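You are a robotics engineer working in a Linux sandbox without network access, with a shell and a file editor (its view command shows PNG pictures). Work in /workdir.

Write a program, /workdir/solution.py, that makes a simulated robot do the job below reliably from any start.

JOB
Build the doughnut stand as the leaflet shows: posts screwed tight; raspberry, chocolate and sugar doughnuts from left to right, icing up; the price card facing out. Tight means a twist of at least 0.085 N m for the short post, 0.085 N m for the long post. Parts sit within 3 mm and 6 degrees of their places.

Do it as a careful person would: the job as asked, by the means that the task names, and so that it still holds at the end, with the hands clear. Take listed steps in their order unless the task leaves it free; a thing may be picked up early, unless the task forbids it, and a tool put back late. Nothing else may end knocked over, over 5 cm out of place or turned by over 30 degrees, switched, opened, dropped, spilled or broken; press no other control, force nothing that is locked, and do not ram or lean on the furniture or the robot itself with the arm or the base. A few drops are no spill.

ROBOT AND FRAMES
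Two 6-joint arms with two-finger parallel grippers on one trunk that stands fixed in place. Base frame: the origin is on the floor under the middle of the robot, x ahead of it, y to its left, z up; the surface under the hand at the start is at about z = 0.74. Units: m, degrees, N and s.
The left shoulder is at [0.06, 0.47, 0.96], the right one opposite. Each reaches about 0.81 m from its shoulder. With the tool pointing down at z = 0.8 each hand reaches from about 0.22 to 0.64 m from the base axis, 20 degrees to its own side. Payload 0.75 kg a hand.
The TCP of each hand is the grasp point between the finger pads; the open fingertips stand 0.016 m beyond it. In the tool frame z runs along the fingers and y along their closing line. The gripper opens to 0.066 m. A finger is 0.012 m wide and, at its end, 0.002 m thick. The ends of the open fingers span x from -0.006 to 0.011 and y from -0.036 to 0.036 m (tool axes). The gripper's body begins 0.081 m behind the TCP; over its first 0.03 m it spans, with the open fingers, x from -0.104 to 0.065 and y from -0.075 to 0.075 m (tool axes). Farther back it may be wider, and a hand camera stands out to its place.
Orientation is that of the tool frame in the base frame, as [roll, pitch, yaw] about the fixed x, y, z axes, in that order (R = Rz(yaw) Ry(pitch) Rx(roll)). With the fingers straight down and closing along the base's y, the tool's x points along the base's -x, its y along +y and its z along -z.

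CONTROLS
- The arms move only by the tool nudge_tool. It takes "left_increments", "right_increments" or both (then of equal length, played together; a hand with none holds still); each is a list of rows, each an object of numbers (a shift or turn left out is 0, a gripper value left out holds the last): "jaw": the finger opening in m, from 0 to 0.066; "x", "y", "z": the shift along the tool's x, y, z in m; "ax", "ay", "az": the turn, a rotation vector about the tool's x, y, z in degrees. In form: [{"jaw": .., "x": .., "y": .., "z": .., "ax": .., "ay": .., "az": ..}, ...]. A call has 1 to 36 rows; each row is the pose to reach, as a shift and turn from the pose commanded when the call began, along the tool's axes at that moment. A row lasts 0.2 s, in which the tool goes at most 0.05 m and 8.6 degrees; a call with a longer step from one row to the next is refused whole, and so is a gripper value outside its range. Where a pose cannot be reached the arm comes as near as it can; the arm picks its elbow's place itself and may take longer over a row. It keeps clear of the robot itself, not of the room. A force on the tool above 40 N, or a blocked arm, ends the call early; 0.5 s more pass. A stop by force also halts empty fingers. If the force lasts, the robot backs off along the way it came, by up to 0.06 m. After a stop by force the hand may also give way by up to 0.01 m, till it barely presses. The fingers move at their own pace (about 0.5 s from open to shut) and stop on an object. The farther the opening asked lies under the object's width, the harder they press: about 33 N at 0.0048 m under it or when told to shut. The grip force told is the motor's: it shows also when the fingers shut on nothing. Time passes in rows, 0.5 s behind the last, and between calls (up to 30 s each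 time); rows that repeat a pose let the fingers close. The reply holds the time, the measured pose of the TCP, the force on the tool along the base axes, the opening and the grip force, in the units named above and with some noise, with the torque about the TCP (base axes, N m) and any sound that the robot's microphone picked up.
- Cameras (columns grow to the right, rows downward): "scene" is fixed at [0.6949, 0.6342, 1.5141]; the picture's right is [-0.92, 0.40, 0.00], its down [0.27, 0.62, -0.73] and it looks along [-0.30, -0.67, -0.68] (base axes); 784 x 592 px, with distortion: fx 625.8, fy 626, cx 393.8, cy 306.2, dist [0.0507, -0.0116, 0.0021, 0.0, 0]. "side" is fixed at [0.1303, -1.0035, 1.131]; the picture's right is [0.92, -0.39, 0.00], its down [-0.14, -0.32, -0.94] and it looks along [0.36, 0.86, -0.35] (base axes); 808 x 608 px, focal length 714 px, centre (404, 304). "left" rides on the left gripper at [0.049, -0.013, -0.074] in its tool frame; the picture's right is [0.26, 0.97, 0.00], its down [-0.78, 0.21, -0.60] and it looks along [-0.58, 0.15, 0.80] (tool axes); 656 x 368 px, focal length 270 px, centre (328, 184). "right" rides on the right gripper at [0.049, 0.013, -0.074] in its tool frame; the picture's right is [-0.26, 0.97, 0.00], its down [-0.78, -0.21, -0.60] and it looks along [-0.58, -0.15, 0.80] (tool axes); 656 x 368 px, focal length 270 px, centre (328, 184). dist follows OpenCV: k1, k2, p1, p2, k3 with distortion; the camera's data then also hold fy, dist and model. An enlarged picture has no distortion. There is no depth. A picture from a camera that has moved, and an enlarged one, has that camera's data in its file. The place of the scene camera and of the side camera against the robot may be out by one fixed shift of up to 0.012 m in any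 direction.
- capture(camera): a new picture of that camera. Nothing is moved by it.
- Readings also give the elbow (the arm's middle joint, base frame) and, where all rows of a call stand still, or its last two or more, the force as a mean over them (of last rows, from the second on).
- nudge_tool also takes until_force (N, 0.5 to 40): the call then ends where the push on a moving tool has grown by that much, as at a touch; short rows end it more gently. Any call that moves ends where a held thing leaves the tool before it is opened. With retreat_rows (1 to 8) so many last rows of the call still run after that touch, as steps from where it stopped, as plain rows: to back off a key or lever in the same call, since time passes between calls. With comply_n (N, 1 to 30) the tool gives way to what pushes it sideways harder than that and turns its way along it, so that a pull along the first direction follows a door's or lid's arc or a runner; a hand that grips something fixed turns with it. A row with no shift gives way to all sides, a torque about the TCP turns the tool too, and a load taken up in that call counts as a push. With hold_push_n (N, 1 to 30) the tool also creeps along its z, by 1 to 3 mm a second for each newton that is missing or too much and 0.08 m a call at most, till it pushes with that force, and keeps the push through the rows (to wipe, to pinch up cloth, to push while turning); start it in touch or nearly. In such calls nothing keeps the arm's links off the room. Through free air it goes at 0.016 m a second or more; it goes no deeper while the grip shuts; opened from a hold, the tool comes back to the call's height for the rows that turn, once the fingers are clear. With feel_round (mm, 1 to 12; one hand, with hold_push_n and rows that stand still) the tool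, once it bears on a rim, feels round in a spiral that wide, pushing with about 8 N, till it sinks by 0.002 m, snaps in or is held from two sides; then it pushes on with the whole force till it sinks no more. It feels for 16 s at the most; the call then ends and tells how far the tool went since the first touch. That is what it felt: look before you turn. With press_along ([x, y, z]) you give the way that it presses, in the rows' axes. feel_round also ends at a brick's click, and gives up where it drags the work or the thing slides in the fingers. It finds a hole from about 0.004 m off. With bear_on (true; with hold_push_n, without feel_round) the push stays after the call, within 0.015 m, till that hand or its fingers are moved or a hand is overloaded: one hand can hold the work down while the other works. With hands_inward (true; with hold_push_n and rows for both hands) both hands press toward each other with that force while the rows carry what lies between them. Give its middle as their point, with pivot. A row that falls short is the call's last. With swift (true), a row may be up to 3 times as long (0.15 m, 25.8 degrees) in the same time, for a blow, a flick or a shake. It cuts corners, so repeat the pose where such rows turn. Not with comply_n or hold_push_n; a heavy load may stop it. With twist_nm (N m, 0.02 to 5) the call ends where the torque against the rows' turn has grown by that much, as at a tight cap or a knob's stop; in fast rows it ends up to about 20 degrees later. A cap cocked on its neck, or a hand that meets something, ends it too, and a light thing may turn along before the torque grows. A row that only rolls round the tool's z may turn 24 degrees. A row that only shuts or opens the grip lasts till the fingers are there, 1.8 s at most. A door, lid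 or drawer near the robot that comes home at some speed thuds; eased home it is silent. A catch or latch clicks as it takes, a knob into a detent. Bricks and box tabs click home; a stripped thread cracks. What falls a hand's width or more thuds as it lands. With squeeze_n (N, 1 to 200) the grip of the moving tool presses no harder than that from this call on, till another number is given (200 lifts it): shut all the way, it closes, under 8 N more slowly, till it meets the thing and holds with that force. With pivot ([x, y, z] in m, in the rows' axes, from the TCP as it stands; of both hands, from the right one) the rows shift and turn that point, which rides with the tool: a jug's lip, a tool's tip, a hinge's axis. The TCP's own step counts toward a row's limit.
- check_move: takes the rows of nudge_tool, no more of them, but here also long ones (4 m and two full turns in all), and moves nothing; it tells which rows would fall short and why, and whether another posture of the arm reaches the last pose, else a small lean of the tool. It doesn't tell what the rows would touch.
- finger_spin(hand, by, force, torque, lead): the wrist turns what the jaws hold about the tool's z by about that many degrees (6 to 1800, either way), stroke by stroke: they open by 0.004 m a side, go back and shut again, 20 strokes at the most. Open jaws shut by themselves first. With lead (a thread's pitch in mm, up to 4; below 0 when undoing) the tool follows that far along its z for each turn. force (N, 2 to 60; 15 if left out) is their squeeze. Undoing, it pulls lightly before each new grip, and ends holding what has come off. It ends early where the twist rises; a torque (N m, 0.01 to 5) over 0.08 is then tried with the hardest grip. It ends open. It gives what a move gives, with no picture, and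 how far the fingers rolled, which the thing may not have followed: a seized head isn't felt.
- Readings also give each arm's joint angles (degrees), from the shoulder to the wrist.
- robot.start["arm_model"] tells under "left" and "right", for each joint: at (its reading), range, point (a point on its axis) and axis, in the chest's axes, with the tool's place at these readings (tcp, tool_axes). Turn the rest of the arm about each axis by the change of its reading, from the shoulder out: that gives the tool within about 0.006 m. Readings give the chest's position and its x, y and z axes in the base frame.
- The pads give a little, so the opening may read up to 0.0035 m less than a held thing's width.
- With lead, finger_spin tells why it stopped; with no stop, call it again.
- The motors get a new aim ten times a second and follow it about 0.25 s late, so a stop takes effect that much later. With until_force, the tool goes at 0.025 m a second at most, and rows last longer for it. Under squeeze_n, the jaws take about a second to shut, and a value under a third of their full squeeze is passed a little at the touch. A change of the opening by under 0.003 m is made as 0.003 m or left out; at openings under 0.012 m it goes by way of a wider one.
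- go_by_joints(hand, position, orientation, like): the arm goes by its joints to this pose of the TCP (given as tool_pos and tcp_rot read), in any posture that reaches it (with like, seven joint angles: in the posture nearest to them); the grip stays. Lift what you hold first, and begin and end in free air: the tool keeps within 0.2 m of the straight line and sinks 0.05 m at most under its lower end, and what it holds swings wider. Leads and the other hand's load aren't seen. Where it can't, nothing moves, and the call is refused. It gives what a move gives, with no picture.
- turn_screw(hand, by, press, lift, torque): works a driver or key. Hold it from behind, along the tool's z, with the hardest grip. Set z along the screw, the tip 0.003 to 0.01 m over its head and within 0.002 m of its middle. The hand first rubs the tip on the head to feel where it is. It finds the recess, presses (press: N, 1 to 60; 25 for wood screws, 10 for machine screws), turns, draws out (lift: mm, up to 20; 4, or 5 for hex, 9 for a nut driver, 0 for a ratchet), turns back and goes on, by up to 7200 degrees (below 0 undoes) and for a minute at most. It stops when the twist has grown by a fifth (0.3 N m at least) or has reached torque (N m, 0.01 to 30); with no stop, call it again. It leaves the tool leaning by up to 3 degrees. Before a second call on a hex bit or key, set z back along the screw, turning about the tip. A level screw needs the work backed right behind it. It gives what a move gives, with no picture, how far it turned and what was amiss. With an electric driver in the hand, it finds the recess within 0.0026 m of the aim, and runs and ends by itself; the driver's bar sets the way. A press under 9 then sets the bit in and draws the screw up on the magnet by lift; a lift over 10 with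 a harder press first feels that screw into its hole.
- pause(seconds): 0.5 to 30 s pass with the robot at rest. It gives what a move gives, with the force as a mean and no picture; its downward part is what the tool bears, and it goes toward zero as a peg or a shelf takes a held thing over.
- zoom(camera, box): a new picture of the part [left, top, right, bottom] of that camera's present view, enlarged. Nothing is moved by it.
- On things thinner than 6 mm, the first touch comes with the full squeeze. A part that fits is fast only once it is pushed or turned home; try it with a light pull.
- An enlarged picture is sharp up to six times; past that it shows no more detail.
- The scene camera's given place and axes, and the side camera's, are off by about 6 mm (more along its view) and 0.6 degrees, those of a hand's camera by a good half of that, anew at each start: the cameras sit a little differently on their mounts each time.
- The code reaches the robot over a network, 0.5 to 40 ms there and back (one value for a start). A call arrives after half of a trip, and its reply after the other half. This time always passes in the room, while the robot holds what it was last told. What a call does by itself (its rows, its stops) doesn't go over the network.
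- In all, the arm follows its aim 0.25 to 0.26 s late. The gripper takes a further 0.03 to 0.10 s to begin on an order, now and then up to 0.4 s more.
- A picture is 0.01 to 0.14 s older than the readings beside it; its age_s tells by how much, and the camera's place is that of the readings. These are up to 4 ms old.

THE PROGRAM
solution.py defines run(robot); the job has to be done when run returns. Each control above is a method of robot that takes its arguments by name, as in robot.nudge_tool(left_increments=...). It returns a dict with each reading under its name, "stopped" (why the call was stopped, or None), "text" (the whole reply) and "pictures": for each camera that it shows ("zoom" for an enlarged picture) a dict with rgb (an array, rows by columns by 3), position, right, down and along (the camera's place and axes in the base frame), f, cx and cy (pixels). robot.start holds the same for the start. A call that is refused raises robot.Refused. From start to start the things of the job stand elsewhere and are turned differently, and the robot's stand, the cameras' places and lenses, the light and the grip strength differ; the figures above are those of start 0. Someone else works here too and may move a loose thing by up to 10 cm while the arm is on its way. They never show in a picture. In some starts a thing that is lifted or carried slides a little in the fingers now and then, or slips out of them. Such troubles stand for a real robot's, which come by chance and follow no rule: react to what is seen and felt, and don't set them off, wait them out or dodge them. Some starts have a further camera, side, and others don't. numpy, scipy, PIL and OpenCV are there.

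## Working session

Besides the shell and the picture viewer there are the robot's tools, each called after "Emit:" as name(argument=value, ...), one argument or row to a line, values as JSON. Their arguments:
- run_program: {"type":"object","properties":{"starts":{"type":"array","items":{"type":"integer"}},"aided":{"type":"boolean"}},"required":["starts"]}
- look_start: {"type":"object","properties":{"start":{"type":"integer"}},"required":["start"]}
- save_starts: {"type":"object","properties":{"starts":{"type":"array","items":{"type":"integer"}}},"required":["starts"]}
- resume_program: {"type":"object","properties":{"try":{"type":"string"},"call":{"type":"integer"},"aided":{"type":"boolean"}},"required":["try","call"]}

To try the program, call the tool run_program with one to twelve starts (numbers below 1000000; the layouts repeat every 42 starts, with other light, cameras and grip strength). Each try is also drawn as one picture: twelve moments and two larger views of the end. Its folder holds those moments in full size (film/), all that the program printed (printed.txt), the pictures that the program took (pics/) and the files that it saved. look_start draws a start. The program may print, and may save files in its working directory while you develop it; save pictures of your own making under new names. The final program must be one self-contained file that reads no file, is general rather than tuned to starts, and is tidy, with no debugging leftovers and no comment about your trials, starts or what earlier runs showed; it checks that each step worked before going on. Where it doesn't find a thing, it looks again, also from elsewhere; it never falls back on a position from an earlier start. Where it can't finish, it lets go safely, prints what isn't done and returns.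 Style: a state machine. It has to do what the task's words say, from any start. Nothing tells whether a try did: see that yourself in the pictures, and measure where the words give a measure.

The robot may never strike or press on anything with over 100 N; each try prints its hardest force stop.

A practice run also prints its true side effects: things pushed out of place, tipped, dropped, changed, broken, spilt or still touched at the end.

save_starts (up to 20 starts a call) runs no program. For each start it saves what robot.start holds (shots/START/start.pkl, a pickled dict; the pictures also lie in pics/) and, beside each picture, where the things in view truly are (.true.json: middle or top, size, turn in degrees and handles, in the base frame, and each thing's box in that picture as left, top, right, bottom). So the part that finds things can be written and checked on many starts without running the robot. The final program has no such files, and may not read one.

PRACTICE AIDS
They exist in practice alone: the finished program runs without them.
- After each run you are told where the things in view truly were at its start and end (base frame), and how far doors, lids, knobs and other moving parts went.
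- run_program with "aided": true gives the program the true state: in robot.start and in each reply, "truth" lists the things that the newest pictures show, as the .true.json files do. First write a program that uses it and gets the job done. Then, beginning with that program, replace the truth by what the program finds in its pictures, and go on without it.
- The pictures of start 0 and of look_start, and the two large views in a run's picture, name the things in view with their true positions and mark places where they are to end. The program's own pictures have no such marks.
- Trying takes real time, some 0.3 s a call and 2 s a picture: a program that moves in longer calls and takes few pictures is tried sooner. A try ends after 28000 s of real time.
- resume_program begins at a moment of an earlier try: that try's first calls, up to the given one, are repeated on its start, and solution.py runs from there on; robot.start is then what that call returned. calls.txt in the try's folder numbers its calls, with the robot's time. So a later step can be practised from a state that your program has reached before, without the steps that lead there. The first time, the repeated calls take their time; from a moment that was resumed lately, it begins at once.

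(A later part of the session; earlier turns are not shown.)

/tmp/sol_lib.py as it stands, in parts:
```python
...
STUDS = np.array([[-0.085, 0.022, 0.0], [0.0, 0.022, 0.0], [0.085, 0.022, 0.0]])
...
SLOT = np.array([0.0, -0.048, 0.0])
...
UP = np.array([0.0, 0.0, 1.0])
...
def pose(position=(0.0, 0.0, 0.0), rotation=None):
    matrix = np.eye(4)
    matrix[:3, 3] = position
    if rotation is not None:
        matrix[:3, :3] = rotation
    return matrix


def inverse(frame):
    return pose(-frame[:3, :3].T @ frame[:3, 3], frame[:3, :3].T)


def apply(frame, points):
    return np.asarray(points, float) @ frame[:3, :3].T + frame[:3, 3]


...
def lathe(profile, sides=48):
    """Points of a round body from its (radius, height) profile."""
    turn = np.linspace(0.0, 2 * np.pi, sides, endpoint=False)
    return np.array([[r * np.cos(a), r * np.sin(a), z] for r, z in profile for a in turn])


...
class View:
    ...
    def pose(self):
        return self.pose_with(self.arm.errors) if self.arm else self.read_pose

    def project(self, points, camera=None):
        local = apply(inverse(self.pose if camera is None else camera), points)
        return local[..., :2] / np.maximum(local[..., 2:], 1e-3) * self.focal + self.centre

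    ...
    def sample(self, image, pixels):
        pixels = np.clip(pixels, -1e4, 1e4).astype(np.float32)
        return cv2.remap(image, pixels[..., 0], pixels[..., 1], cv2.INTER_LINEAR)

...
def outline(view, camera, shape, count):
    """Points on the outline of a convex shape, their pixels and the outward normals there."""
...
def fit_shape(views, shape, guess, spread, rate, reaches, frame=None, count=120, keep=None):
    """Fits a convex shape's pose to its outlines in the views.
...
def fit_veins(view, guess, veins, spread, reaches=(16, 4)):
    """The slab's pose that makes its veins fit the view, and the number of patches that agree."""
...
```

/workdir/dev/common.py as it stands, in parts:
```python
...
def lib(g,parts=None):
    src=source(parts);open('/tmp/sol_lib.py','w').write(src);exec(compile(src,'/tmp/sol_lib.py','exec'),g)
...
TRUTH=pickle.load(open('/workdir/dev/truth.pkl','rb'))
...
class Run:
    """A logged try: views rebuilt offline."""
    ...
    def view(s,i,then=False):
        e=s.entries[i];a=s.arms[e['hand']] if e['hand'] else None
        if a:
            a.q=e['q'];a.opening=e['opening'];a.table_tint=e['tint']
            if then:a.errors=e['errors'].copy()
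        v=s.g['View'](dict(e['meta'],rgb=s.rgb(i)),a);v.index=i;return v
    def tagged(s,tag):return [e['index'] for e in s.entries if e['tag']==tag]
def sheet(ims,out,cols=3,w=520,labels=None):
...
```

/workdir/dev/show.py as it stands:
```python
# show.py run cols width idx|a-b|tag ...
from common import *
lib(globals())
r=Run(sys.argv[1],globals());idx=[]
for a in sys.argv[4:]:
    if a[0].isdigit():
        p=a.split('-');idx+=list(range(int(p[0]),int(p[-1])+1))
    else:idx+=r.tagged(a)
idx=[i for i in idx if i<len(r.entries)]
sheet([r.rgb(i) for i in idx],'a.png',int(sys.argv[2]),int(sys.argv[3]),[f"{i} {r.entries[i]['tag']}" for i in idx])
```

```bash
cd /workdir; cat > solution.py <<'E'
import numpy as np
def run(robot):
    r=robot.pause(seconds=0.5)
    def show(tag):
        c=robot.capture(camera='left')
        ts=[t for t in (c.get('truth') or []) if 'post' in t['name']]
        t=min(ts,key=lambda t:np.hypot(*(np.array(t['centre'])[:2]-r['left_tool_pos'][:2]))) if ts else None
        print(tag,r['t'],r['left_tool_pos'],r['left_joint angles'][6],r['left_grip_force'],r['left_torque'][2],r['left_force'][2],r['stopped'],r.get('sound',''),t and (t['foot_top_z'][0],t['yaw'],t['tilt']))
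    def roll(by,jaw,step=20,**kw):
        n=int(np.ceil(abs(by)/step))
        return robot.nudge_tool(left_increments=[dict(az=by*(i+1)/n,jaw=jaw) for i in range(n)],**kw)
    show('start')
    r=robot.nudge_tool(left_increments=[dict(z=-0.005,jaw=0)]*2);show('eased')
    for k in range(9):
        r=roll(r['left_joint angles'][6]+150,0.0,twist_nm=0.1,squeeze_n=200);show('T')
        if r['stopped']:break
        r=robot.nudge_tool(left_increments=[dict(jaw=0.026)]*2)
        r=roll(r['left_joint angles'][6]-150,0.026);
        r=robot.nudge_tool(left_increments=[dict(jaw=0.0)]*3)
    r=robot.nudge_tool(left_increments=[dict(jaw=0.026)]*2)
    r=roll(r['left_joint angles'][6]-100,0.026);r=robot.nudge_tool(left_increments=[dict(jaw=0.0)]*3);show('G')
    for k in range(8):
        r=roll(3,0.0);show('+3')
    for k in range(3):
        r=roll(20,0.0,5);show('+20')
    r=robot.nudge_tool(left_increments=[dict(jaw=0.03)]*2);show('end')
E
```

```text
(no output)
```

Emit:
resume_program(
  try="009_start21",
  call=77,
  aided=true,
)

```text
start 21: the program ran to its end; ended at 183 s after 59 calls; force stops 0; side effects: none; picture: runs/018_start21/film.png
truly, at the start (base frame, m): marble stand base middle [0.414, 0.036, 0.762], turned 47.0 degrees; price card middle [0.334, 0.344, 0.775], turned -95.0 degrees; slate disc middle [0.362, 0.461, 0.744], turned -149.0 degrees; mini raspberry doughnut middle [0.38, -0.286, 0.756], turned 94.0 degrees; mini raspberry doughnut middle [0.585, -0.253, 0.756], turned 114.0 degrees; mini raspberry doughnut middle [0.3, -0.419, 0.756], turned -170.0 degrees; slate disc middle [0.62, 0.248, 0.744], turned -28.0 degrees; mini chocolate doughnut middle [0.279, -0.269, 0.756], turned 67.0 degrees; mini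 chocolate doughnut middle [0.459, -0.195, 0.756], turned 2.0 degrees; mini chocolate doughnut middle [0.47, -0.365, 0.756], turned 69.0 degrees; mini chocolate doughnut middle [0.374, -0.201, 0.756], turned 136.0 degrees; slate disc middle [0.614, 0.134, 0.744], turned -12.0 degrees; mini sugar doughnut middle [0.385, -0.371, 0.756], turned -157.0 degrees; mini sugar doughnut middle [0.667, -0.386, 0.75], turned 16.0 degrees; mini sugar doughnut middle [0.465, -0.28, 0.756], turned -23.0 degrees; short post middle [0.49, 0.337, 0.79], turned -73.0 degrees
truly, at the end (base frame, m): marble stand base middle [0.413, 0.037, 0.762], turned 48.0 degrees; price card middle [0.334, 0.344, 0.775], turned -95.0 degrees; slate disc middle [0.455, 0.113, 0.772], turned -96.0 degrees; mini raspberry doughnut middle [0.38, -0.286, 0.756], turned 94.0 degrees; mini raspberry doughnut middle [0.585, -0.253, 0.756], turned 114.0 degrees; mini raspberry doughnut middle [0.3, -0.419, 0.756], turned -170.0 degrees; slate disc middle [0.62, 0.248, 0.744], turned -28.0 degrees; mini chocolate doughnut middle [0.279, -0.269, 0.756], turned 67.0 degrees; mini chocolate doughnut middle [0.459, -0.195, 0.756], turned 2.0 degrees; mini chocolate doughnut middle [0.47, -0.365, 0.756], turned 69.0 degrees; mini chocolate doughnut middle [0.374, -0.201, 0.756], turned 136.0 degrees; slate disc middle [0.614, 0.134, 0.744], turned -12.0 degrees; mini sugar doughnut middle [0.385, -0.371, 0.756], turned -157.0 degrees; mini sugar doughnut middle [0.667, -0.386, 0.75], turned 16.0 degrees; mini sugar doughnut middle [0.465, -0.28, 0.756], turned -23.0 degrees; short post middle [0.454, 0.114, 0.819], turned -41.0 degrees
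start 114.5 [0.4549, 0.1136, 0.8596] 87.7 21.2 -0.09 8.9 None  (0.781, -37.0, 0)
eased 115.5 [0.4548, 0.1137, 0.8597] 87.7 20.8 -0.04 4.6 None  (0.781, -37.0, 0)
T 118.4 [0.4533, 0.1129, 0.8592] -149.3 20.0 0.06 0.9 None  (0.78, 86.0, 0)
T 129.1 [0.4529, 0.1132, 0.8568] -149.1 29.1 0.06 0.8 None  (0.779, 149.0, 0)
T 139.4 [0.4529, 0.1133, 0.8554] -149.2 29.3 0.06 1.1 None  (0.779, -152.0, 0)
T 150.3 [0.4519, 0.1137, 0.8549] -149.7 29.5 0.05 3.9 None  (0.778, -90.0, 0)
T 161.2 [0.4518, 0.1139, 0.8539] -149.2 28.9 0.12 2.6 None  (0.777, -27.0, 0)
T 168.2 [0.4545, 0.1167, 0.8537] 115.1 28.9 -0.07 0.1 stopped in row 3 (left hand): the torque grew by the amount asked; the commanded pose is now the measured one  (0.777, -33.0, 0)
G 171.3 [0.455, 0.1164, 0.8537] 100.3 28.5 0.11 -0.1 None  (0.777, -33.0, 0)
+3 172.1 [0.4551, 0.1163, 0.8537] 97.9 28.8 0.15 -0.1 None  (0.777, -35.0, 0)
+3 172.8 [0.4552, 0.1162, 0.8537] 94.7 28.7 0.22 0.8 None  (0.777, -38.0, 0)
+3 173.6 [0.4554, 0.1163, 0.8537] 91.7 29.2 0.21 0.4 None  (0.777, -39.0, 0)
+3 174.3 [0.4558, 0.1163, 0.8539] 89.0 28.8 0.16 -0.6 None  (0.777, -39.0, 0)
+3 175.0 [0.4558, 0.1159, 0.8539] 85.5 29.4 0.11 0.4 None  (0.777, -39.0, 0)
+3 175.8 [0.456, 0.1159, 0.8539] 82.8 28.9 0.13 0.8 None  (0.777, -39.0, 0)
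+3 176.5 [0.4561, 0.116, 0.854] 79.8 29.2 0.22 0.1 None  (0.777, -39.0, 0)
+3 177.3 [0.4562, 0.116, 0.8541] 77.0 28.9 0.21 0.7 None  (0.777, -40.0, 0)
+20 178.6 [0.4561, 0.1145, 0.854] 56.9 29.4 0.15 -0.1 None  (0.777, -41.0, 0)
+20 179.9 [0.4542, 0.1137, 0.8543] 36.7 29.6 0.14 0.2 None  (0.777, -41.0, 0)
+20 181.3 [0.4539, 0.1135, 0.8542] 16.8 29.0 0.14 0.4 None  (0.777, -41.0, 0)
end 182.8 [0.4536, 0.1139, 0.854] 16.7 0.0 0.0 -0.4 None  (0.777, -41.0, 0)
```

```bash
cd /workdir; grep -n "16[01]\." runs/018*/calls.txt | cut -c1-120 | head -4; cat > solution.py <<'E'
import numpy as np
def run(robot):
    r=robot.pause(seconds=0.5)
    def show(tag):
        c=robot.capture(camera='left')
        ts=[t for t in (c.get('truth') or []) if 'post' in t['name']]
        t=min(ts,key=lambda t:np.hypot(*(np.array(t['centre'])[:2]-r['left_tool_pos'][:2]))) if ts else None
        print(tag,r['left_tool_pos'],r['left_joint angles'][6],r['left_grip_force'],r['left_torque'][2],(r['stopped'] or '')[:18],r.get('sound',''),t and (t['foot_top_z'][0],t['yaw']))
    def roll(by,jaw,step=20,**kw):
        n=int(np.ceil(abs(by)/step))
        return robot.nudge_tool(left_increments=[dict(az=by*(i+1)/n,jaw=jaw) for i in range(n)],**kw)
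    show('start')
    for sq,tw in ((15,.06),(15,.08),(15,.1),(20,.1),(20,.12),(20,.14),(200,.14),(200,.17),(200,.2),(200,.25)):
        r=robot.nudge_tool(left_increments=[dict(jaw=0.022)]*2)
        r=roll(r['left_joint angles'][6]+90,0.022)
        r=robot.nudge_tool(left_increments=[dict(jaw=0.0)]*6,squeeze_n=sq)
        r=roll(36,0.0,1.5,twist_nm=tw);show((sq,tw))
E
```

```text
102:102 161.2 s nudge_tool
103:103 161.2 s capture
```

Emit:
resume_program(
  try="018_start21",
  call=103,
  aided=true,
)

```text
start 21: the program ran to its end; ended at 291 s after 52 calls; force stops 0; side effects: stand post is still touched; picture: runs/019_start21/film.png
truly, at the start (base frame, m): marble stand base middle [0.414, 0.036, 0.762], turned 47.0 degrees; price card middle [0.334, 0.344, 0.775], turned -95.0 degrees; slate disc middle [0.362, 0.461, 0.744], turned -149.0 degrees; mini raspberry doughnut middle [0.38, -0.286, 0.756], turned 94.0 degrees; mini raspberry doughnut middle [0.585, -0.253, 0.756], turned 114.0 degrees; mini raspberry doughnut middle [0.3, -0.419, 0.756], turned -170.0 degrees; slate disc middle [0.62, 0.248, 0.744], turned -28.0 degrees; mini chocolate doughnut middle [0.279, -0.269, 0.756], turned 67.0 degrees; mini chocolate doughnut middle [0.459, -0.195, 0.756], turned 2.0 degrees; mini chocolate doughnut middle [0.47, -0.365, 0.756], turned 69.0 degrees; mini chocolate doughnut middle [0.374, -0.201, 0.756], turned 136.0 degrees; slate disc middle [0.614, 0.134, 0.744], turned -12.0 degrees; mini sugar doughnut middle [0.385, -0.371, 0.756], turned -157.0 degrees; mini sugar doughnut middle [0.667, -0.386, 0.75], turned 16.0 degrees; mini sugar doughnut middle [0.465, -0.28, 0.756], turned -23.0 degrees; short post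 middle [0.49, 0.337, 0.79], turned -73.0 degrees
truly, at the end (base frame, m): marble stand base middle [0.413, 0.038, 0.762], turned 48.0 degrees; price card middle [0.334, 0.344, 0.775], turned -95.0 degrees; slate disc middle [0.454, 0.115, 0.772], turned -96.0 degrees; mini raspberry doughnut middle [0.38, -0.286, 0.756], turned 94.0 degrees; mini raspberry doughnut middle [0.585, -0.253, 0.756], turned 114.0 degrees; mini raspberry doughnut middle [0.3, -0.419, 0.756], turned -170.0 degrees; slate disc middle [0.62, 0.248, 0.744], turned -28.0 degrees; mini chocolate doughnut middle [0.279, -0.269, 0.756], turned 67.0 degrees; mini chocolate doughnut middle [0.459, -0.195, 0.756], turned 2.0 degrees; mini chocolate doughnut middle [0.47, -0.365, 0.756], turned 69.0 degrees; mini chocolate doughnut middle [0.374, -0.201, 0.756], turned 136.0 degrees; slate disc middle [0.614, 0.134, 0.744], turned -12.0 degrees; mini sugar doughnut middle [0.385, -0.371, 0.756], turned -157.0 degrees; mini sugar doughnut middle [0.667, -0.386, 0.75], turned 16.0 degrees; mini sugar doughnut middle [0.465, -0.28, 0.756], turned -23.0 degrees; short post middle [0.454, 0.116, 0.819], turned -42.0 degrees
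start [0.4516, 0.1137, 0.854] -149.5 28.8 0.11   (0.777, -28.0)
(15, 0.06) [0.4539, 0.1143, 0.8545] -97.2 12.8 -0.05 stopped in row 6 (  (0.777, -33.0)
(15, 0.08) [0.4557, 0.1147, 0.8548] -125.3 12.7 0.1   (0.777, -35.0)
(15, 0.1) [0.458, 0.1158, 0.8541] -125.8 14.4 0.13   (0.777, -35.0)
(20, 0.1) [0.4578, 0.116, 0.854] -125.5 17.0 0.12   (0.777, -36.0)
(20, 0.12) [0.4597, 0.1172, 0.8533] -125.6 16.1 0.13   (0.777, -37.0)
(20, 0.14) [0.4593, 0.1176, 0.8534] -125.7 16.3 0.09   (0.777, -37.0)
(200, 0.14) [0.4602, 0.1177, 0.8534] -125.8 29.2 0.15   (0.777, -38.0)
(200, 0.17) [0.4599, 0.1177, 0.8535] -125.8 28.6 0.1   (0.777, -38.0)
(200, 0.2) [0.4551, 0.1159, 0.8535] -125.2 28.6 0.19   (0.777, -41.0)
(200, 0.25) [0.4545, 0.1153, 0.8533] -125.5 28.7 0.17   (0.777, -42.0)
```

```bash
cd /workdir
cd dev; python3 show.py 016 3 540 37 38 41 42 43 45 57 60 62
```

```text
(no output)
```

View /workdir/out/a.png

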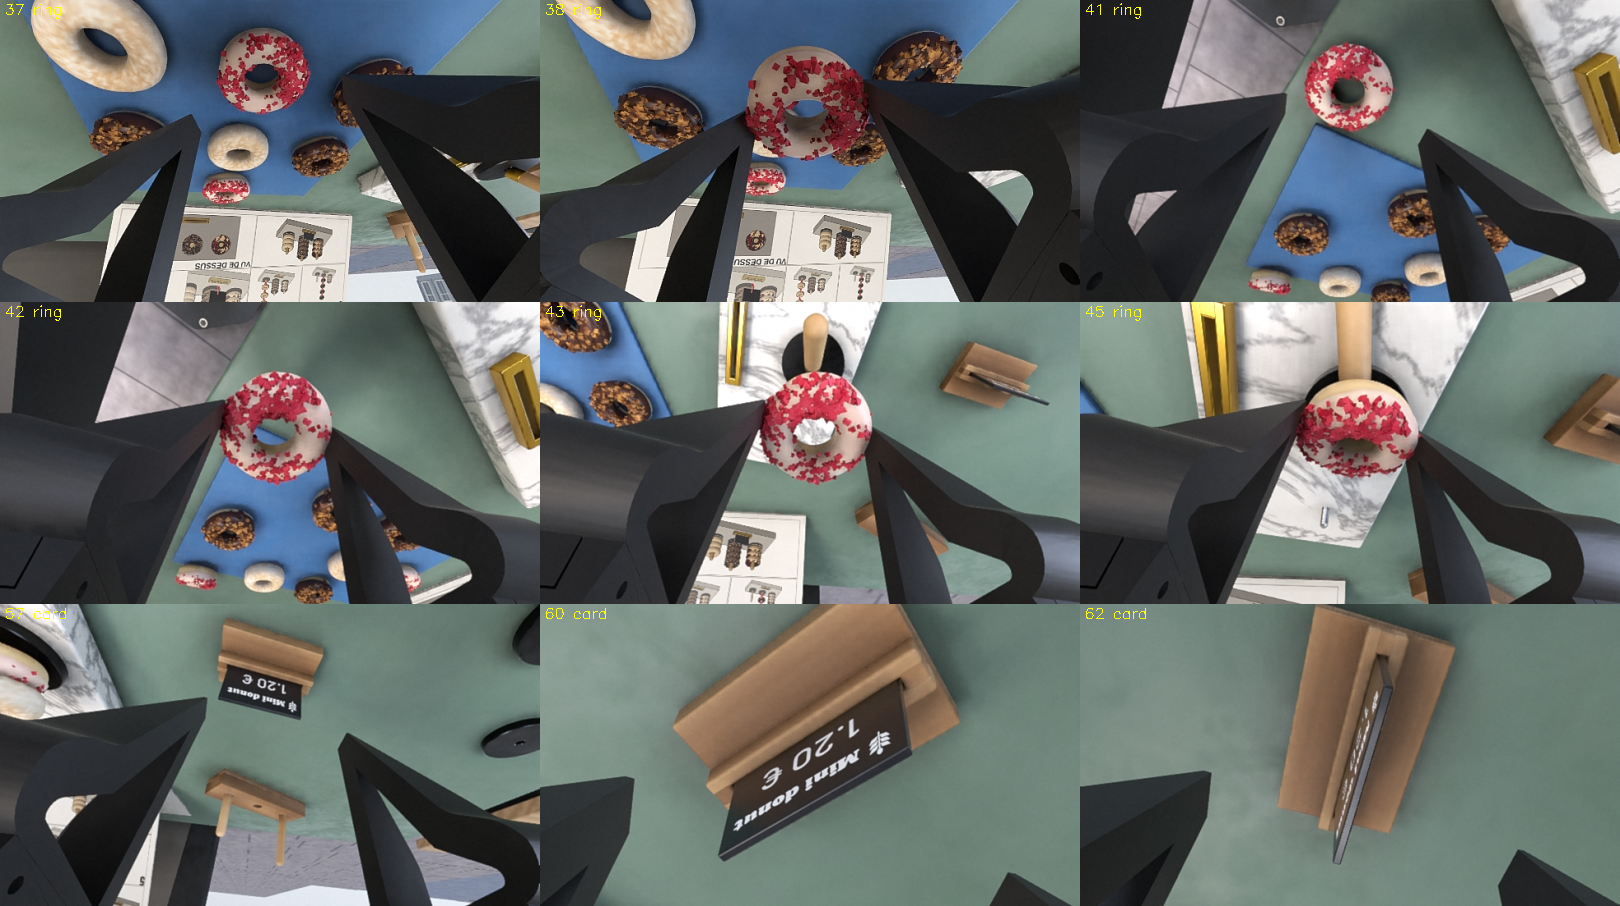

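```bash
cd /workdir/dev; cat > t7.py <<'E'
from common import *
lib(globals())
r=Run('016',globals())
def ring(R,a,zc,b):return lathe([(R-a+a*np.cos(t),zc+b*np.sin(t)) for t in np.radians(np.arange(-90,91,15))])
def rate_ring(v):
    g=np.maximum(v.table,v.tray);return 1-g,g
T=[t for t in TRUTH[4] if 'dough' in t['name']]
print([(t['size'],t['centre'][2]) for t in T])
ims=[]
for i in (37,47,40,41):
    v=r.view(i);im=cv2.resize(v.rgb,None,fx=2,fy=2,interpolation=cv2.INTER_CUBIC)
    for t in T+[dict(centre=(0.27,-0.02,0.75),name='spot')]:
        c=np.array(t['centre']);D=pose((c[0],c[1],c[2]-0.010))
        p=v.project(c[None])[0]
        if not(40<p[0]<616 and 30<p[1]<338) or np.linalg.norm(c-v.pose[:3,3])>0.25:continue
        out=[]
        for R in (0.026,0.027,0.028,0.029,0.030):
            D2,s=fit_shape([v],ring(R,0.0095,0.0105,0.0105),D,(0.01,0.01,0.02,.1,.1,.01),rate_ring,(0.008,0.004,0.002,0.0015))
            out.append((round(D2[2,3]*1e3-D[2,3]*1e3,1),round(s,2)))
        print(i,t['name'][5:10],out)
        D2,s=fit_shape([v],ring(0.028,0.0095,0.0105,0.0105),D,(0.01,0.01,0.0001,.1,.1,.01),rate_ring,(0.008,0.004,0.002,0.0015))
        _,px,_=outline(v,inverse(D2)@v.pose,ring(0.028,0.0095,0.0105,0.0105),80)
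        for q in px:cv2.circle(im,tuple(int(x) for x in q*2+0.5),1,(255,255,0),-1)
    ims.append(im[:480,200:1100])
sheet(ims,'a.png',2,800)
E
python3 t7.py
```

```text
[([0.056, 0.053, 0.021], 0.756), ([0.056, 0.053, 0.021], 0.756), ([0.056, 0.053, 0.021], 0.756), ([0.056, 0.053, 0.021], 0.756), ([0.056, 0.053, 0.021], 0.756), ([0.056, 0.053, 0.021], 0.756), ([0.056, 0.053, 0.021], 0.756), ([0.056, 0.053, 0.021], 0.756), ([0.056, 0.053, 0.021], 0.75), ([0.056, 0.053, 0.021], 0.756)]
37 raspb [(np.float64(12.2), np.float64(0.81)), (np.float64(8.4), np.float64(0.78)), (np.float64(4.5), np.float64(0.8)), (np.float64(0.7), np.float64(0.79)), (np.float64(-3.1), np.float64(0.78))]
37 choco [(np.float64(12.3), np.float64(0.82)), (np.float64(8.7), np.float64(0.81)), (np.float64(5.0), np.float64(0.86)), (np.float64(1.5), np.float64(0.85)), (np.float64(-2.0), np.float64(0.81))]
37 choco [(np.float64(19.9), np.float64(0.75)), (np.float64(16.6), np.float64(0.73)), (np.float64(13.5), np.float64(0.75)), (np.float64(10.5), np.float64(0.82)), (np.float64(7.8), np.float64(0.82))]
37 choco [(np.float64(8.9), np.float64(0.58)), (np.float64(5.2), np.float64(0.63)), (np.float64(6.4), np.float64(0.61)), (np.float64(2.4), np.float64(0.57)), (np.float64(-1.6), np.float64(0.56))]
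37 sugar [(np.float64(10.5), np.float64(0.95)), (np.float64(6.6), np.float64(0.94)), (np.float64(2.8), np.float64(0.92)), (np.float64(-0.8), np.float64(0.92)), (np.float64(-4.7), np.float64(0.9))]
37 sugar [(np.float64(9.7), np.float64(0.92)), (np.float64(6.1), np.float64(0.89)), (np.float64(2.5), np.float64(0.88)), (np.float64(-1.2), np.float64(0.82)), (np.float64(-4.7), np.float64(0.76))]
47 raspb [(np.float64(0.0), 0.0), (np.float64(0.0), 0.0), (np.float64(0.0), 0.0), (np.float64(0.0), 0.0), (np.float64(0.0), 0.0)]
47 choco [(np.float64(10.7), np.float64(0.71)), (np.float64(7.0), np.float64(0.69)), (np.float64(3.3), np.float64(0.7)), (np.float64(-0.5), np.float64(0.72)), (np.float64(-3.3), np.float64(0.67))]
47 choco [(np.float64(-14.2), np.float64(0.72)), (np.float64(-17.5), np.float64(0.68)), (np.float64(-23.2), np.float64(0.73)), (np.float64(-4.0), np.float64(0.65)), (np.float64(-7.8), np.float64(0.7))]
47 sugar [(np.float64(10.4), np.float64(0.93)), (np.float64(6.5), np.float64(0.9)), (np.float64(2.6), np.float64(0.86)), (np.float64(-1.3), np.float64(0.83)), (np.float64(-5.2), np.float64(0.82))]
47 sugar [(np.float64(7.5), np.float64(0.89)), (np.float64(4.0), np.float64(0.88)), (np.float64(0.6), np.float64(0.87)), (np.float64(-2.7), np.float64(0.89)), (np.float64(-5.9), np.float64(0.91))]
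40 choco [(np.float64(14.1), np.float64(0.59)), (np.float64(10.6), np.float64(0.57)), (np.float64(7.2), np.float64(0.54)), (np.float64(3.9), np.float64(0.54)), (np.float64(0.1), np.float64(0.52))]
40  [(np.float64(13.7), np.float64(0.82)), (np.float64(9.4), np.float64(0.79)), (np.float64(5.3), np.float64(0.8)), (np.float64(0.9), np.float64(0.78)), (np.float64(-3.4), np.float64(0.77))]
41 choco [(np.float64(15.5), np.float64(0.81)), (np.float64(12.2), np.float64(0.82)), (np.float64(8.7), np.float64(0.77)), (np.float64(5.2), np.float64(0.76)), (np.float64(1.4), np.float64(0.71))]
41  [(np.float64(15.5), np.float64(0.88)), (np.float64(10.8), np.float64(0.86)), (np.float64(5.9), np.float64(0.86)), (np.float64(1.1), np.float64(0.85)), (np.float64(-3.9), np.float64(0.82))]
```

View /workdir/out/a.png

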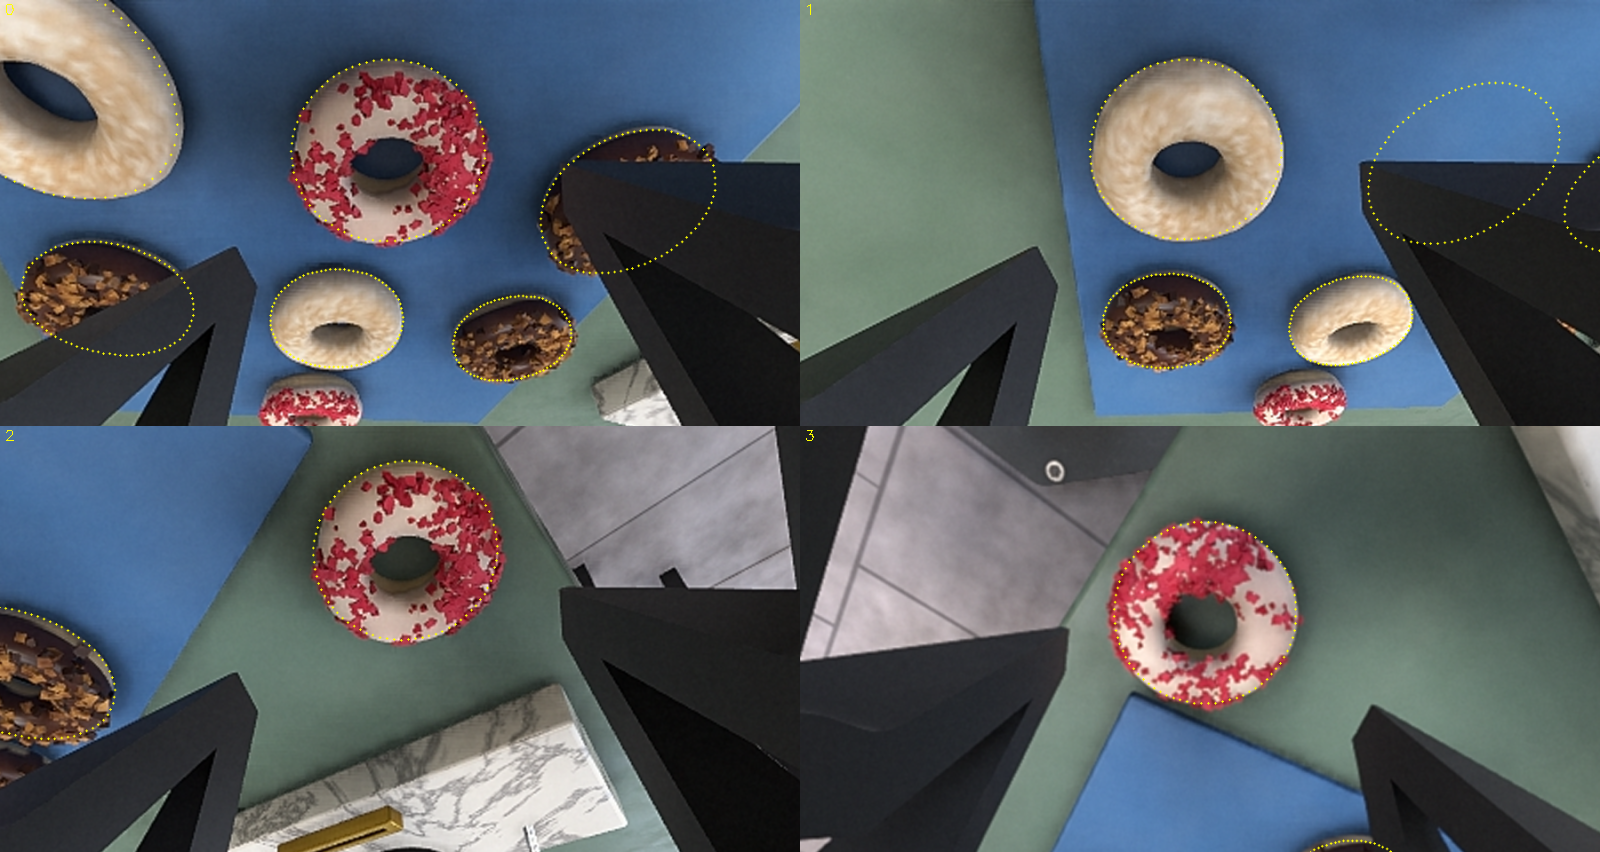

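```bash
cd /workdir/dev; grep -n -A22 "^card" ../runs/016*/printed.txt | cut -c1-190; cat > t8.py <<'E'
from common import *
lib(globals())
r=Run('016',globals())
st=[n for n in r.notes if n.get('what')=='stand'][-1]
ims=[]
for i in (23,27,45,65):
    v=r.view(i);B,k=fit_veins(v,st['pose'],st['veins'],(0.01,0.01,0.003,0.01,0.01,3),(16,4));print(i,k)
    px=v.project(apply(B,SLOT+np.array([0,0,.01]))[None])[0];S=5
    im=cv2.resize(v.rgb,None,fx=S,fy=S,interpolation=cv2.INTER_CUBIC)
    def box(hx,hy,z,c):
        p=v.project(apply(B,SLOT+np.array([[hx,hy,z],[-hx,hy,z],[-hx,-hy,z],[hx,-hy,z]])))
        cv2.polylines(im,[((p+.5)*S).astype(np.int32)],True,c,1)
    box(.038,.007,.012,(255,0,0));box(.038,.007,0,(0,0,255));box(.0315,.0025,.012,(0,255,255))
    x,y=((px+.5)*S).astype(int);x=np.clip(x,450,im.shape[1]-450);y=np.clip(y,450,im.shape[0]-450);ims.append(im[y-450:y+450,x-450:x+450])
sheet(ims,'a.png',4,400)
E
python3 t8.py; python3 show.py 016 3 540 63-68; cp ../out/a.png ../out/b.png; python3 t8.py >/dev/null
```

```text
75:card [2.   4.74 0.6  3.62 0.64 0.42] 0.6588785046728972
76:card tool [398.85 323.   798.09] open 0.0020 F [-0.5, 0.9, -0.7] 22.1 None 
77-held [   1.77    3.17   45.5    -0.09 -179.33    5.43] [ 0.87 -0.35 -0.37 -0.11 -3.33 -0.49] 0.5416666666666666
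78-track 16 [-0.01 -0.08 -0.13  0.    0.   -0.04]
79-probe (0, 0) (-0.2 0.7|0.9) (-0.1 0.8|1.0) (-0.1 0.7|1.0) (-0.5 0.2|1.2) (-1.9 0.3|2.6) [1.4, 0.2, 8.2]
80-probe (0, 1) (-0.7 0.2|-0.2) (0.0 0.5|1.5) (0.0 0.6|2.8) (-0.1 0.6|2.9) (-0.3 0.7|2.8) [-3.8, 5.2, 5.0]
81-probe (0, -1.5) (-1.1 -1.1|-1.2) (-1.2 -1.2|-1.2) (-1.0 -1.5|-0.7) (-0.6 -1.9|0.7) (-0.8 -2.2|0.8) [-2.9, 4.0, 9.3]
82-probe (0, 2) (-0.3 2.0|-0.6) (-0.6 1.9|0.5) (-1.0 1.5|1.6) (-1.0 1.4|1.7) (-1.6 1.2|2.4) [-0.6, 1.9, 6.2]
83-probe (1, 0) (0.6 -0.3|-1.5) (0.2 -0.3|1.5) (0.9 0.4|2.6) (1.0 0.1|2.6) (0.7 -0.1|2.8) [0.6, 1.9, 8.0]
84-probe (-1.5, 0) (-2.0 -0.4|-0.3) (-1.4 0.1|3.0) (-1.6 0.3|3.1) (-2.2 -0.0|3.3) (-2.7 -0.1|3.8) [1.0, -0.2, 6.6]
85-probe (2.2, 0) (3.4 0.6|1.5) (2.7 0.1|1.4) (2.6 -0.1|3.3) (2.1 0.4|3.5) (2.1 0.1|3.7) [-0.1, 0.9, 7.6]
86-probe (-3, 0) (-3.1 0.7|1.1) (-2.6 0.6|1.7) (-2.8 0.4|1.7) (-3.0 0.2|3.9) (-3.1 -0.1|4.2) [-3.0, 4.9, 6.6]
87-feel [-5.02  1.55  6.95] 18.5 {'stopped': None, 't': 579.4, 'the left tool went since the first touch': [0.0042, 0.0004, -0.0037]}
88-0.008 [0.6  0.37 1.39] [-1.6, 2.1, 1.5]
89-0.005 [-1.08  0.18 -1.06] [1.6, -2.6, 0.4]
90-0.002 [-0.56  0.22 -1.27] [-0.2, -0.4, 5.7]
91--0.001 [-0.81  0.02 -4.24] [0.5, 0.1, 11.9]
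92--0.004 [-1.05 -0.38 -7.02] [-2.9, 3.7, 13.0]
93-stud tool [487.08 127.69 787.17] open 0.0055 F [-3.5, 2.7, -0.3] 22.2 None 
94-SETBACK the left arm was stopped: stopped in row 8 (left hand): the held thing left the tool; the commanded pose is now the measured one
95-calls 342 t 605.2 views 69 cpu 23
23 0
27 59
45 50
65 16
```

View /workdir/out/b.png

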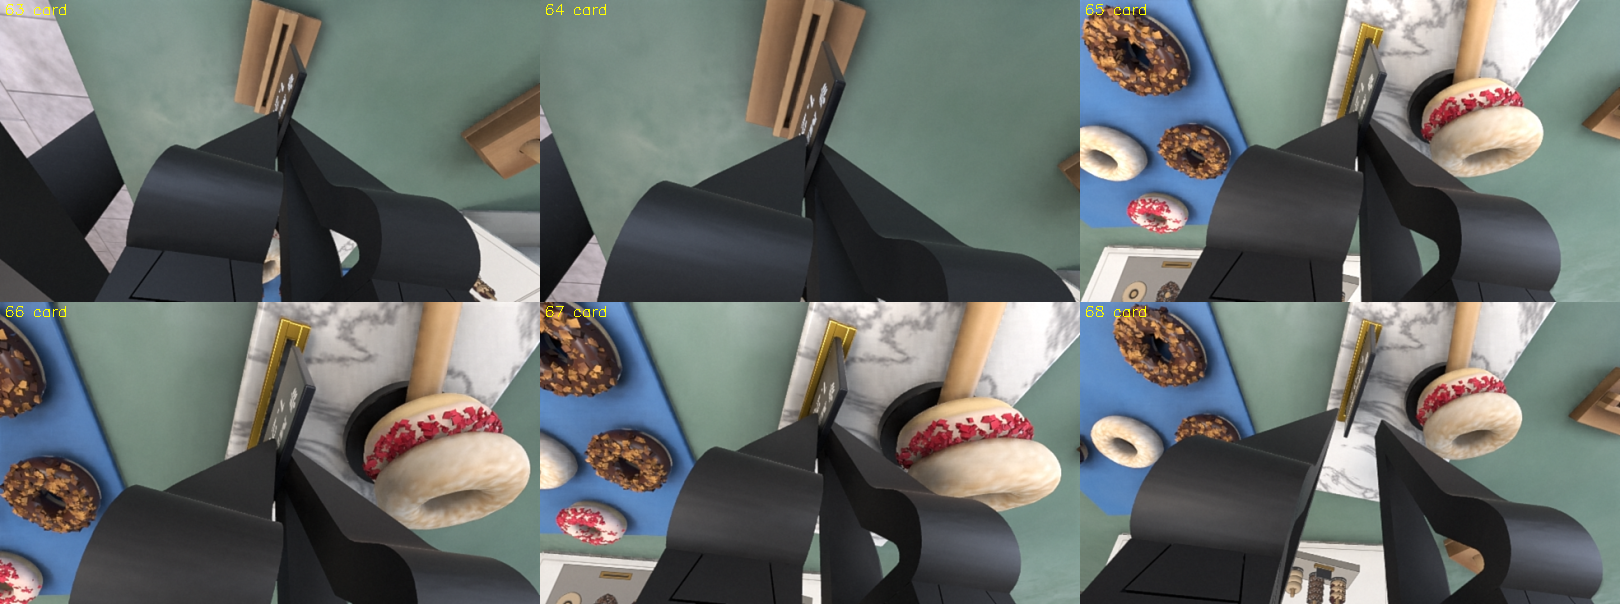

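View /workdir/out/a.png

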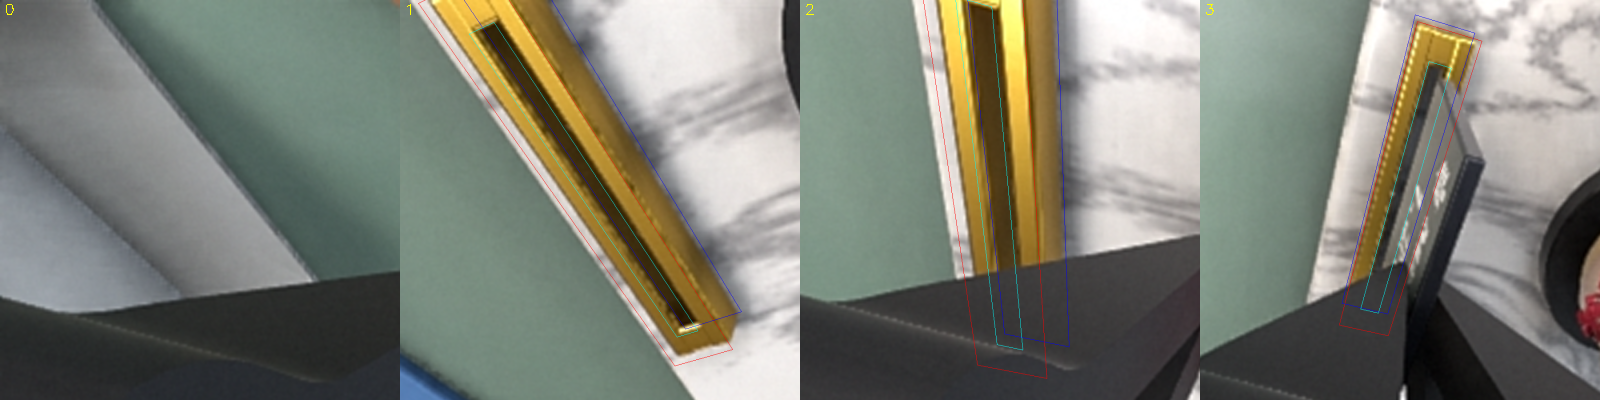

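```bash
cd /workdir/dev; cat > t8.py <<'E'
from common import *
lib(globals())
r=Run('016',globals())
st=[n for n in r.notes if n.get('what')=='stand'][-1]
ims=[];lab=[]
g=np.stack(np.meshgrid(np.arange(-.045,.045,.0001),np.arange(-.011,.011,.0001),[0.]),-1)[:,:,0]
for i in (26,27,28,30,33,34,35,66):
    v=r.view(i);B,k=fit_veins(v,st['pose'],st['veins'],(0.01,0.01,0.003,0.01,0.01,3),(16,4))
    if k<10:continue
    row=[]
    for z in (0.010,0.013):
        im=v.sample(v.rgb,v.project(apply(B,g+SLOT+z*UP))).copy()
        for x in(-38,-31,31,38):im[::6,int(450+x*10)]=(255,0,0)
        for y in(-7,-2,2,7):im[int(110+y*10),::12]=(255,0,0)
        ims.append(im);lab.append(f"{i} z{z} k{k} cam{np.round(apply(inverse(B),v.pose[:3,3])*1e3-SLOT*1e3)}")
sheet(ims,'b.png',2,780,lab)
E
python3 t8.py
```

```text
(no output)
```

View /workdir/out/b.png

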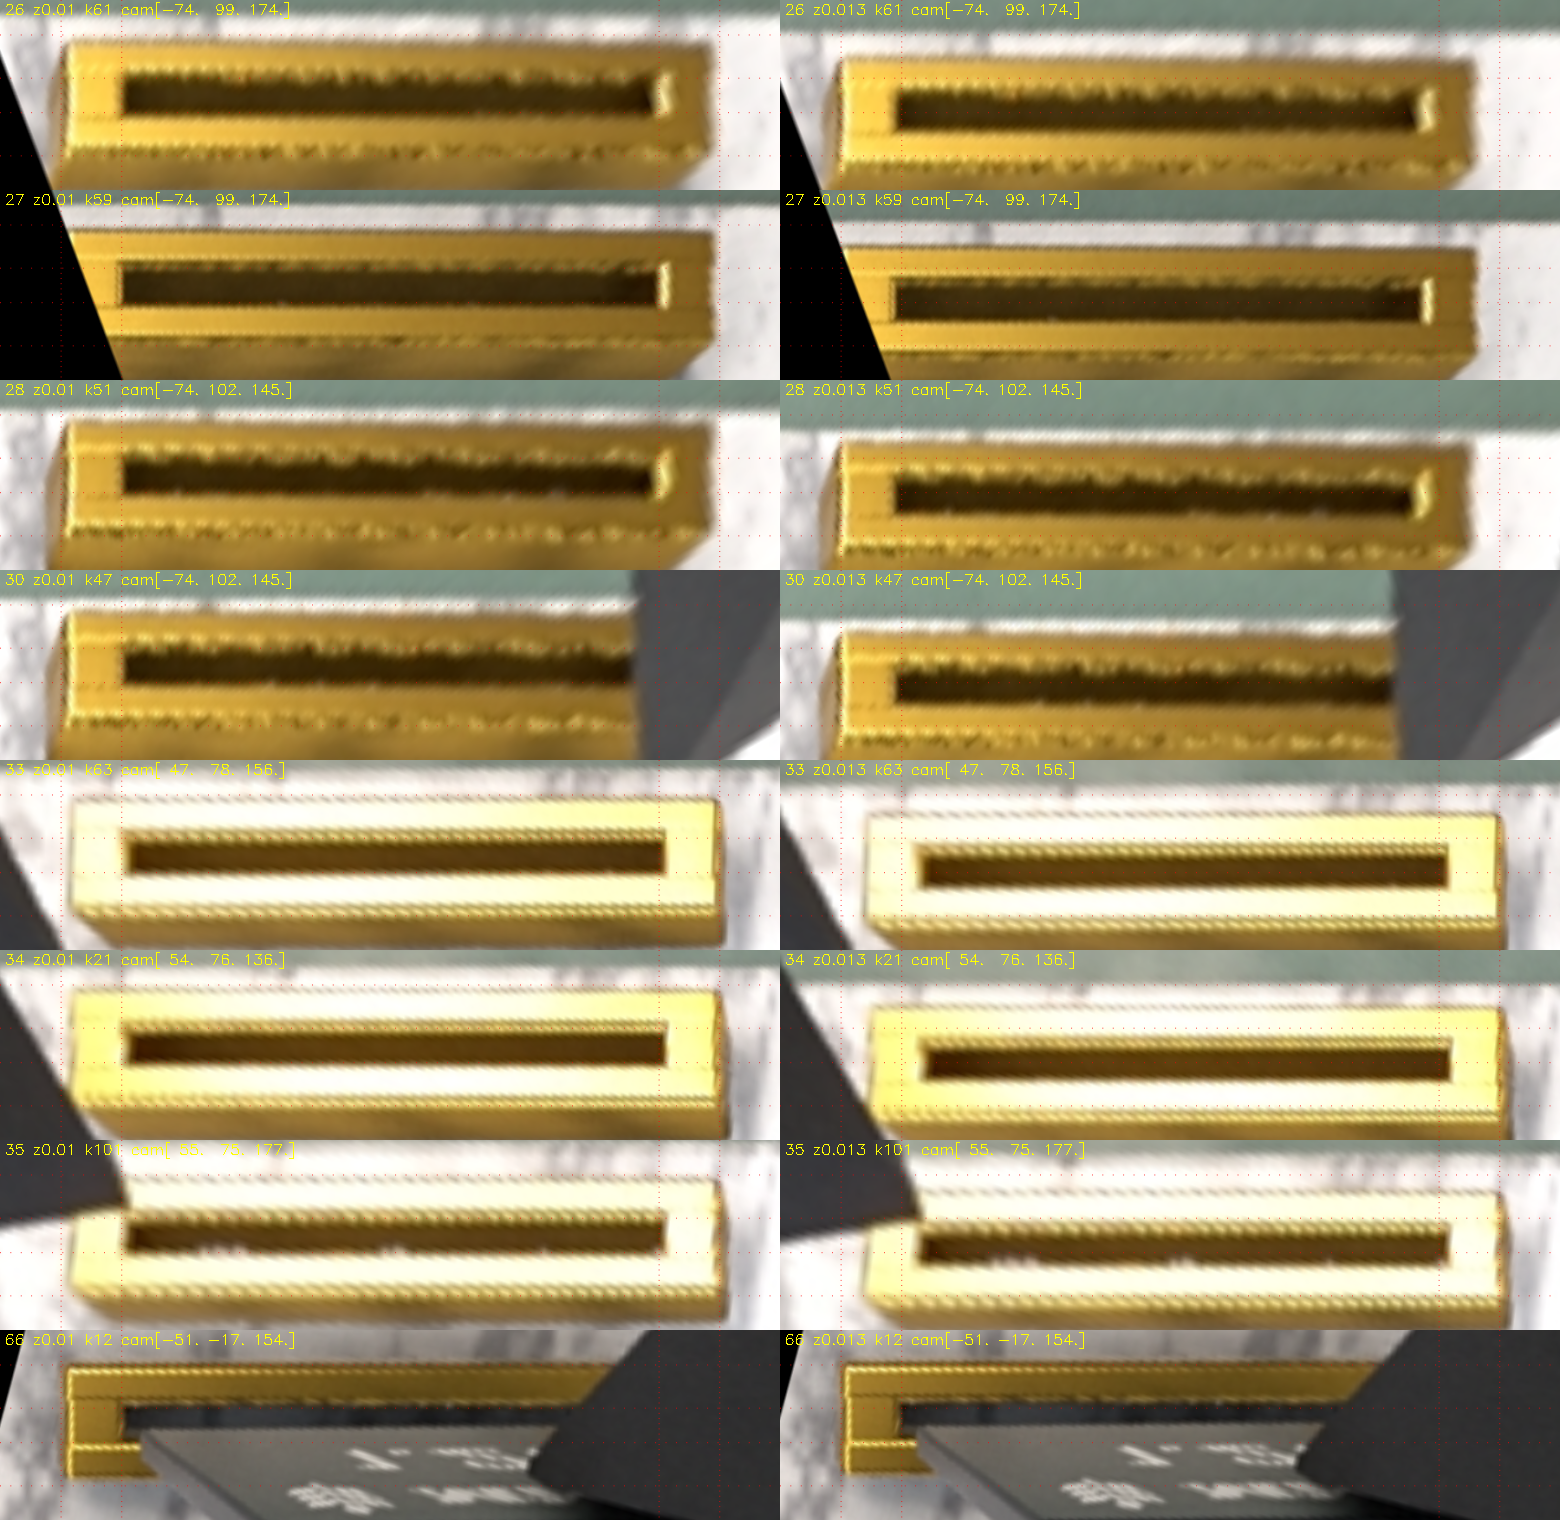

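```bash
cd /workdir/dev; cat > t8.py <<'E'
from common import *
lib(globals())
ims=[];lab=[]
def grid(hx,hy,c=.0001):return np.stack(np.meshgrid(np.arange(-hx,hx,c),np.arange(-hy,hy,c),[0.]),-1)[:,:,0]
for run in ('009','013','015','016'):
    r=Run(run,globals());st=[n for n in r.notes if n.get('what')=='stand'][-1]
    acc=[]
    for i in r.tagged('cal'):
        v=r.view(i);B,k=fit_veins(v,st['pose'],st['veins'],(0.01,0.01,0.003,1,1,3),(16,4))
        if k<20:continue
        acc.append(np.hstack([v.sample(v.rgb,v.project(apply(B,grid(.045,.011)+SLOT+0.0105*UP)))]+[v.sample(v.rgb,v.project(apply(B,grid(.011,.011)+s+0.017*UP))) for s in STUDS]))
    im=np.mean(acc,0).astype(np.uint8)
    for x in(-37,-31,31,37):im[::6,int(450+x*10)]=(255,0,0)
    for y in(-6,0,6):im[int(110+y*10),:900:12]=(255,0,0)
    for k in range(3):cv2.circle(im,(900+110+220*k,110),30,(255,0,0),1)
    ims.append(im);lab.append(run+' %d'%len(acc))
sheet(ims,'b.png',1,1400,lab)
E
python3 t8.py
```

```text
(no output)
```

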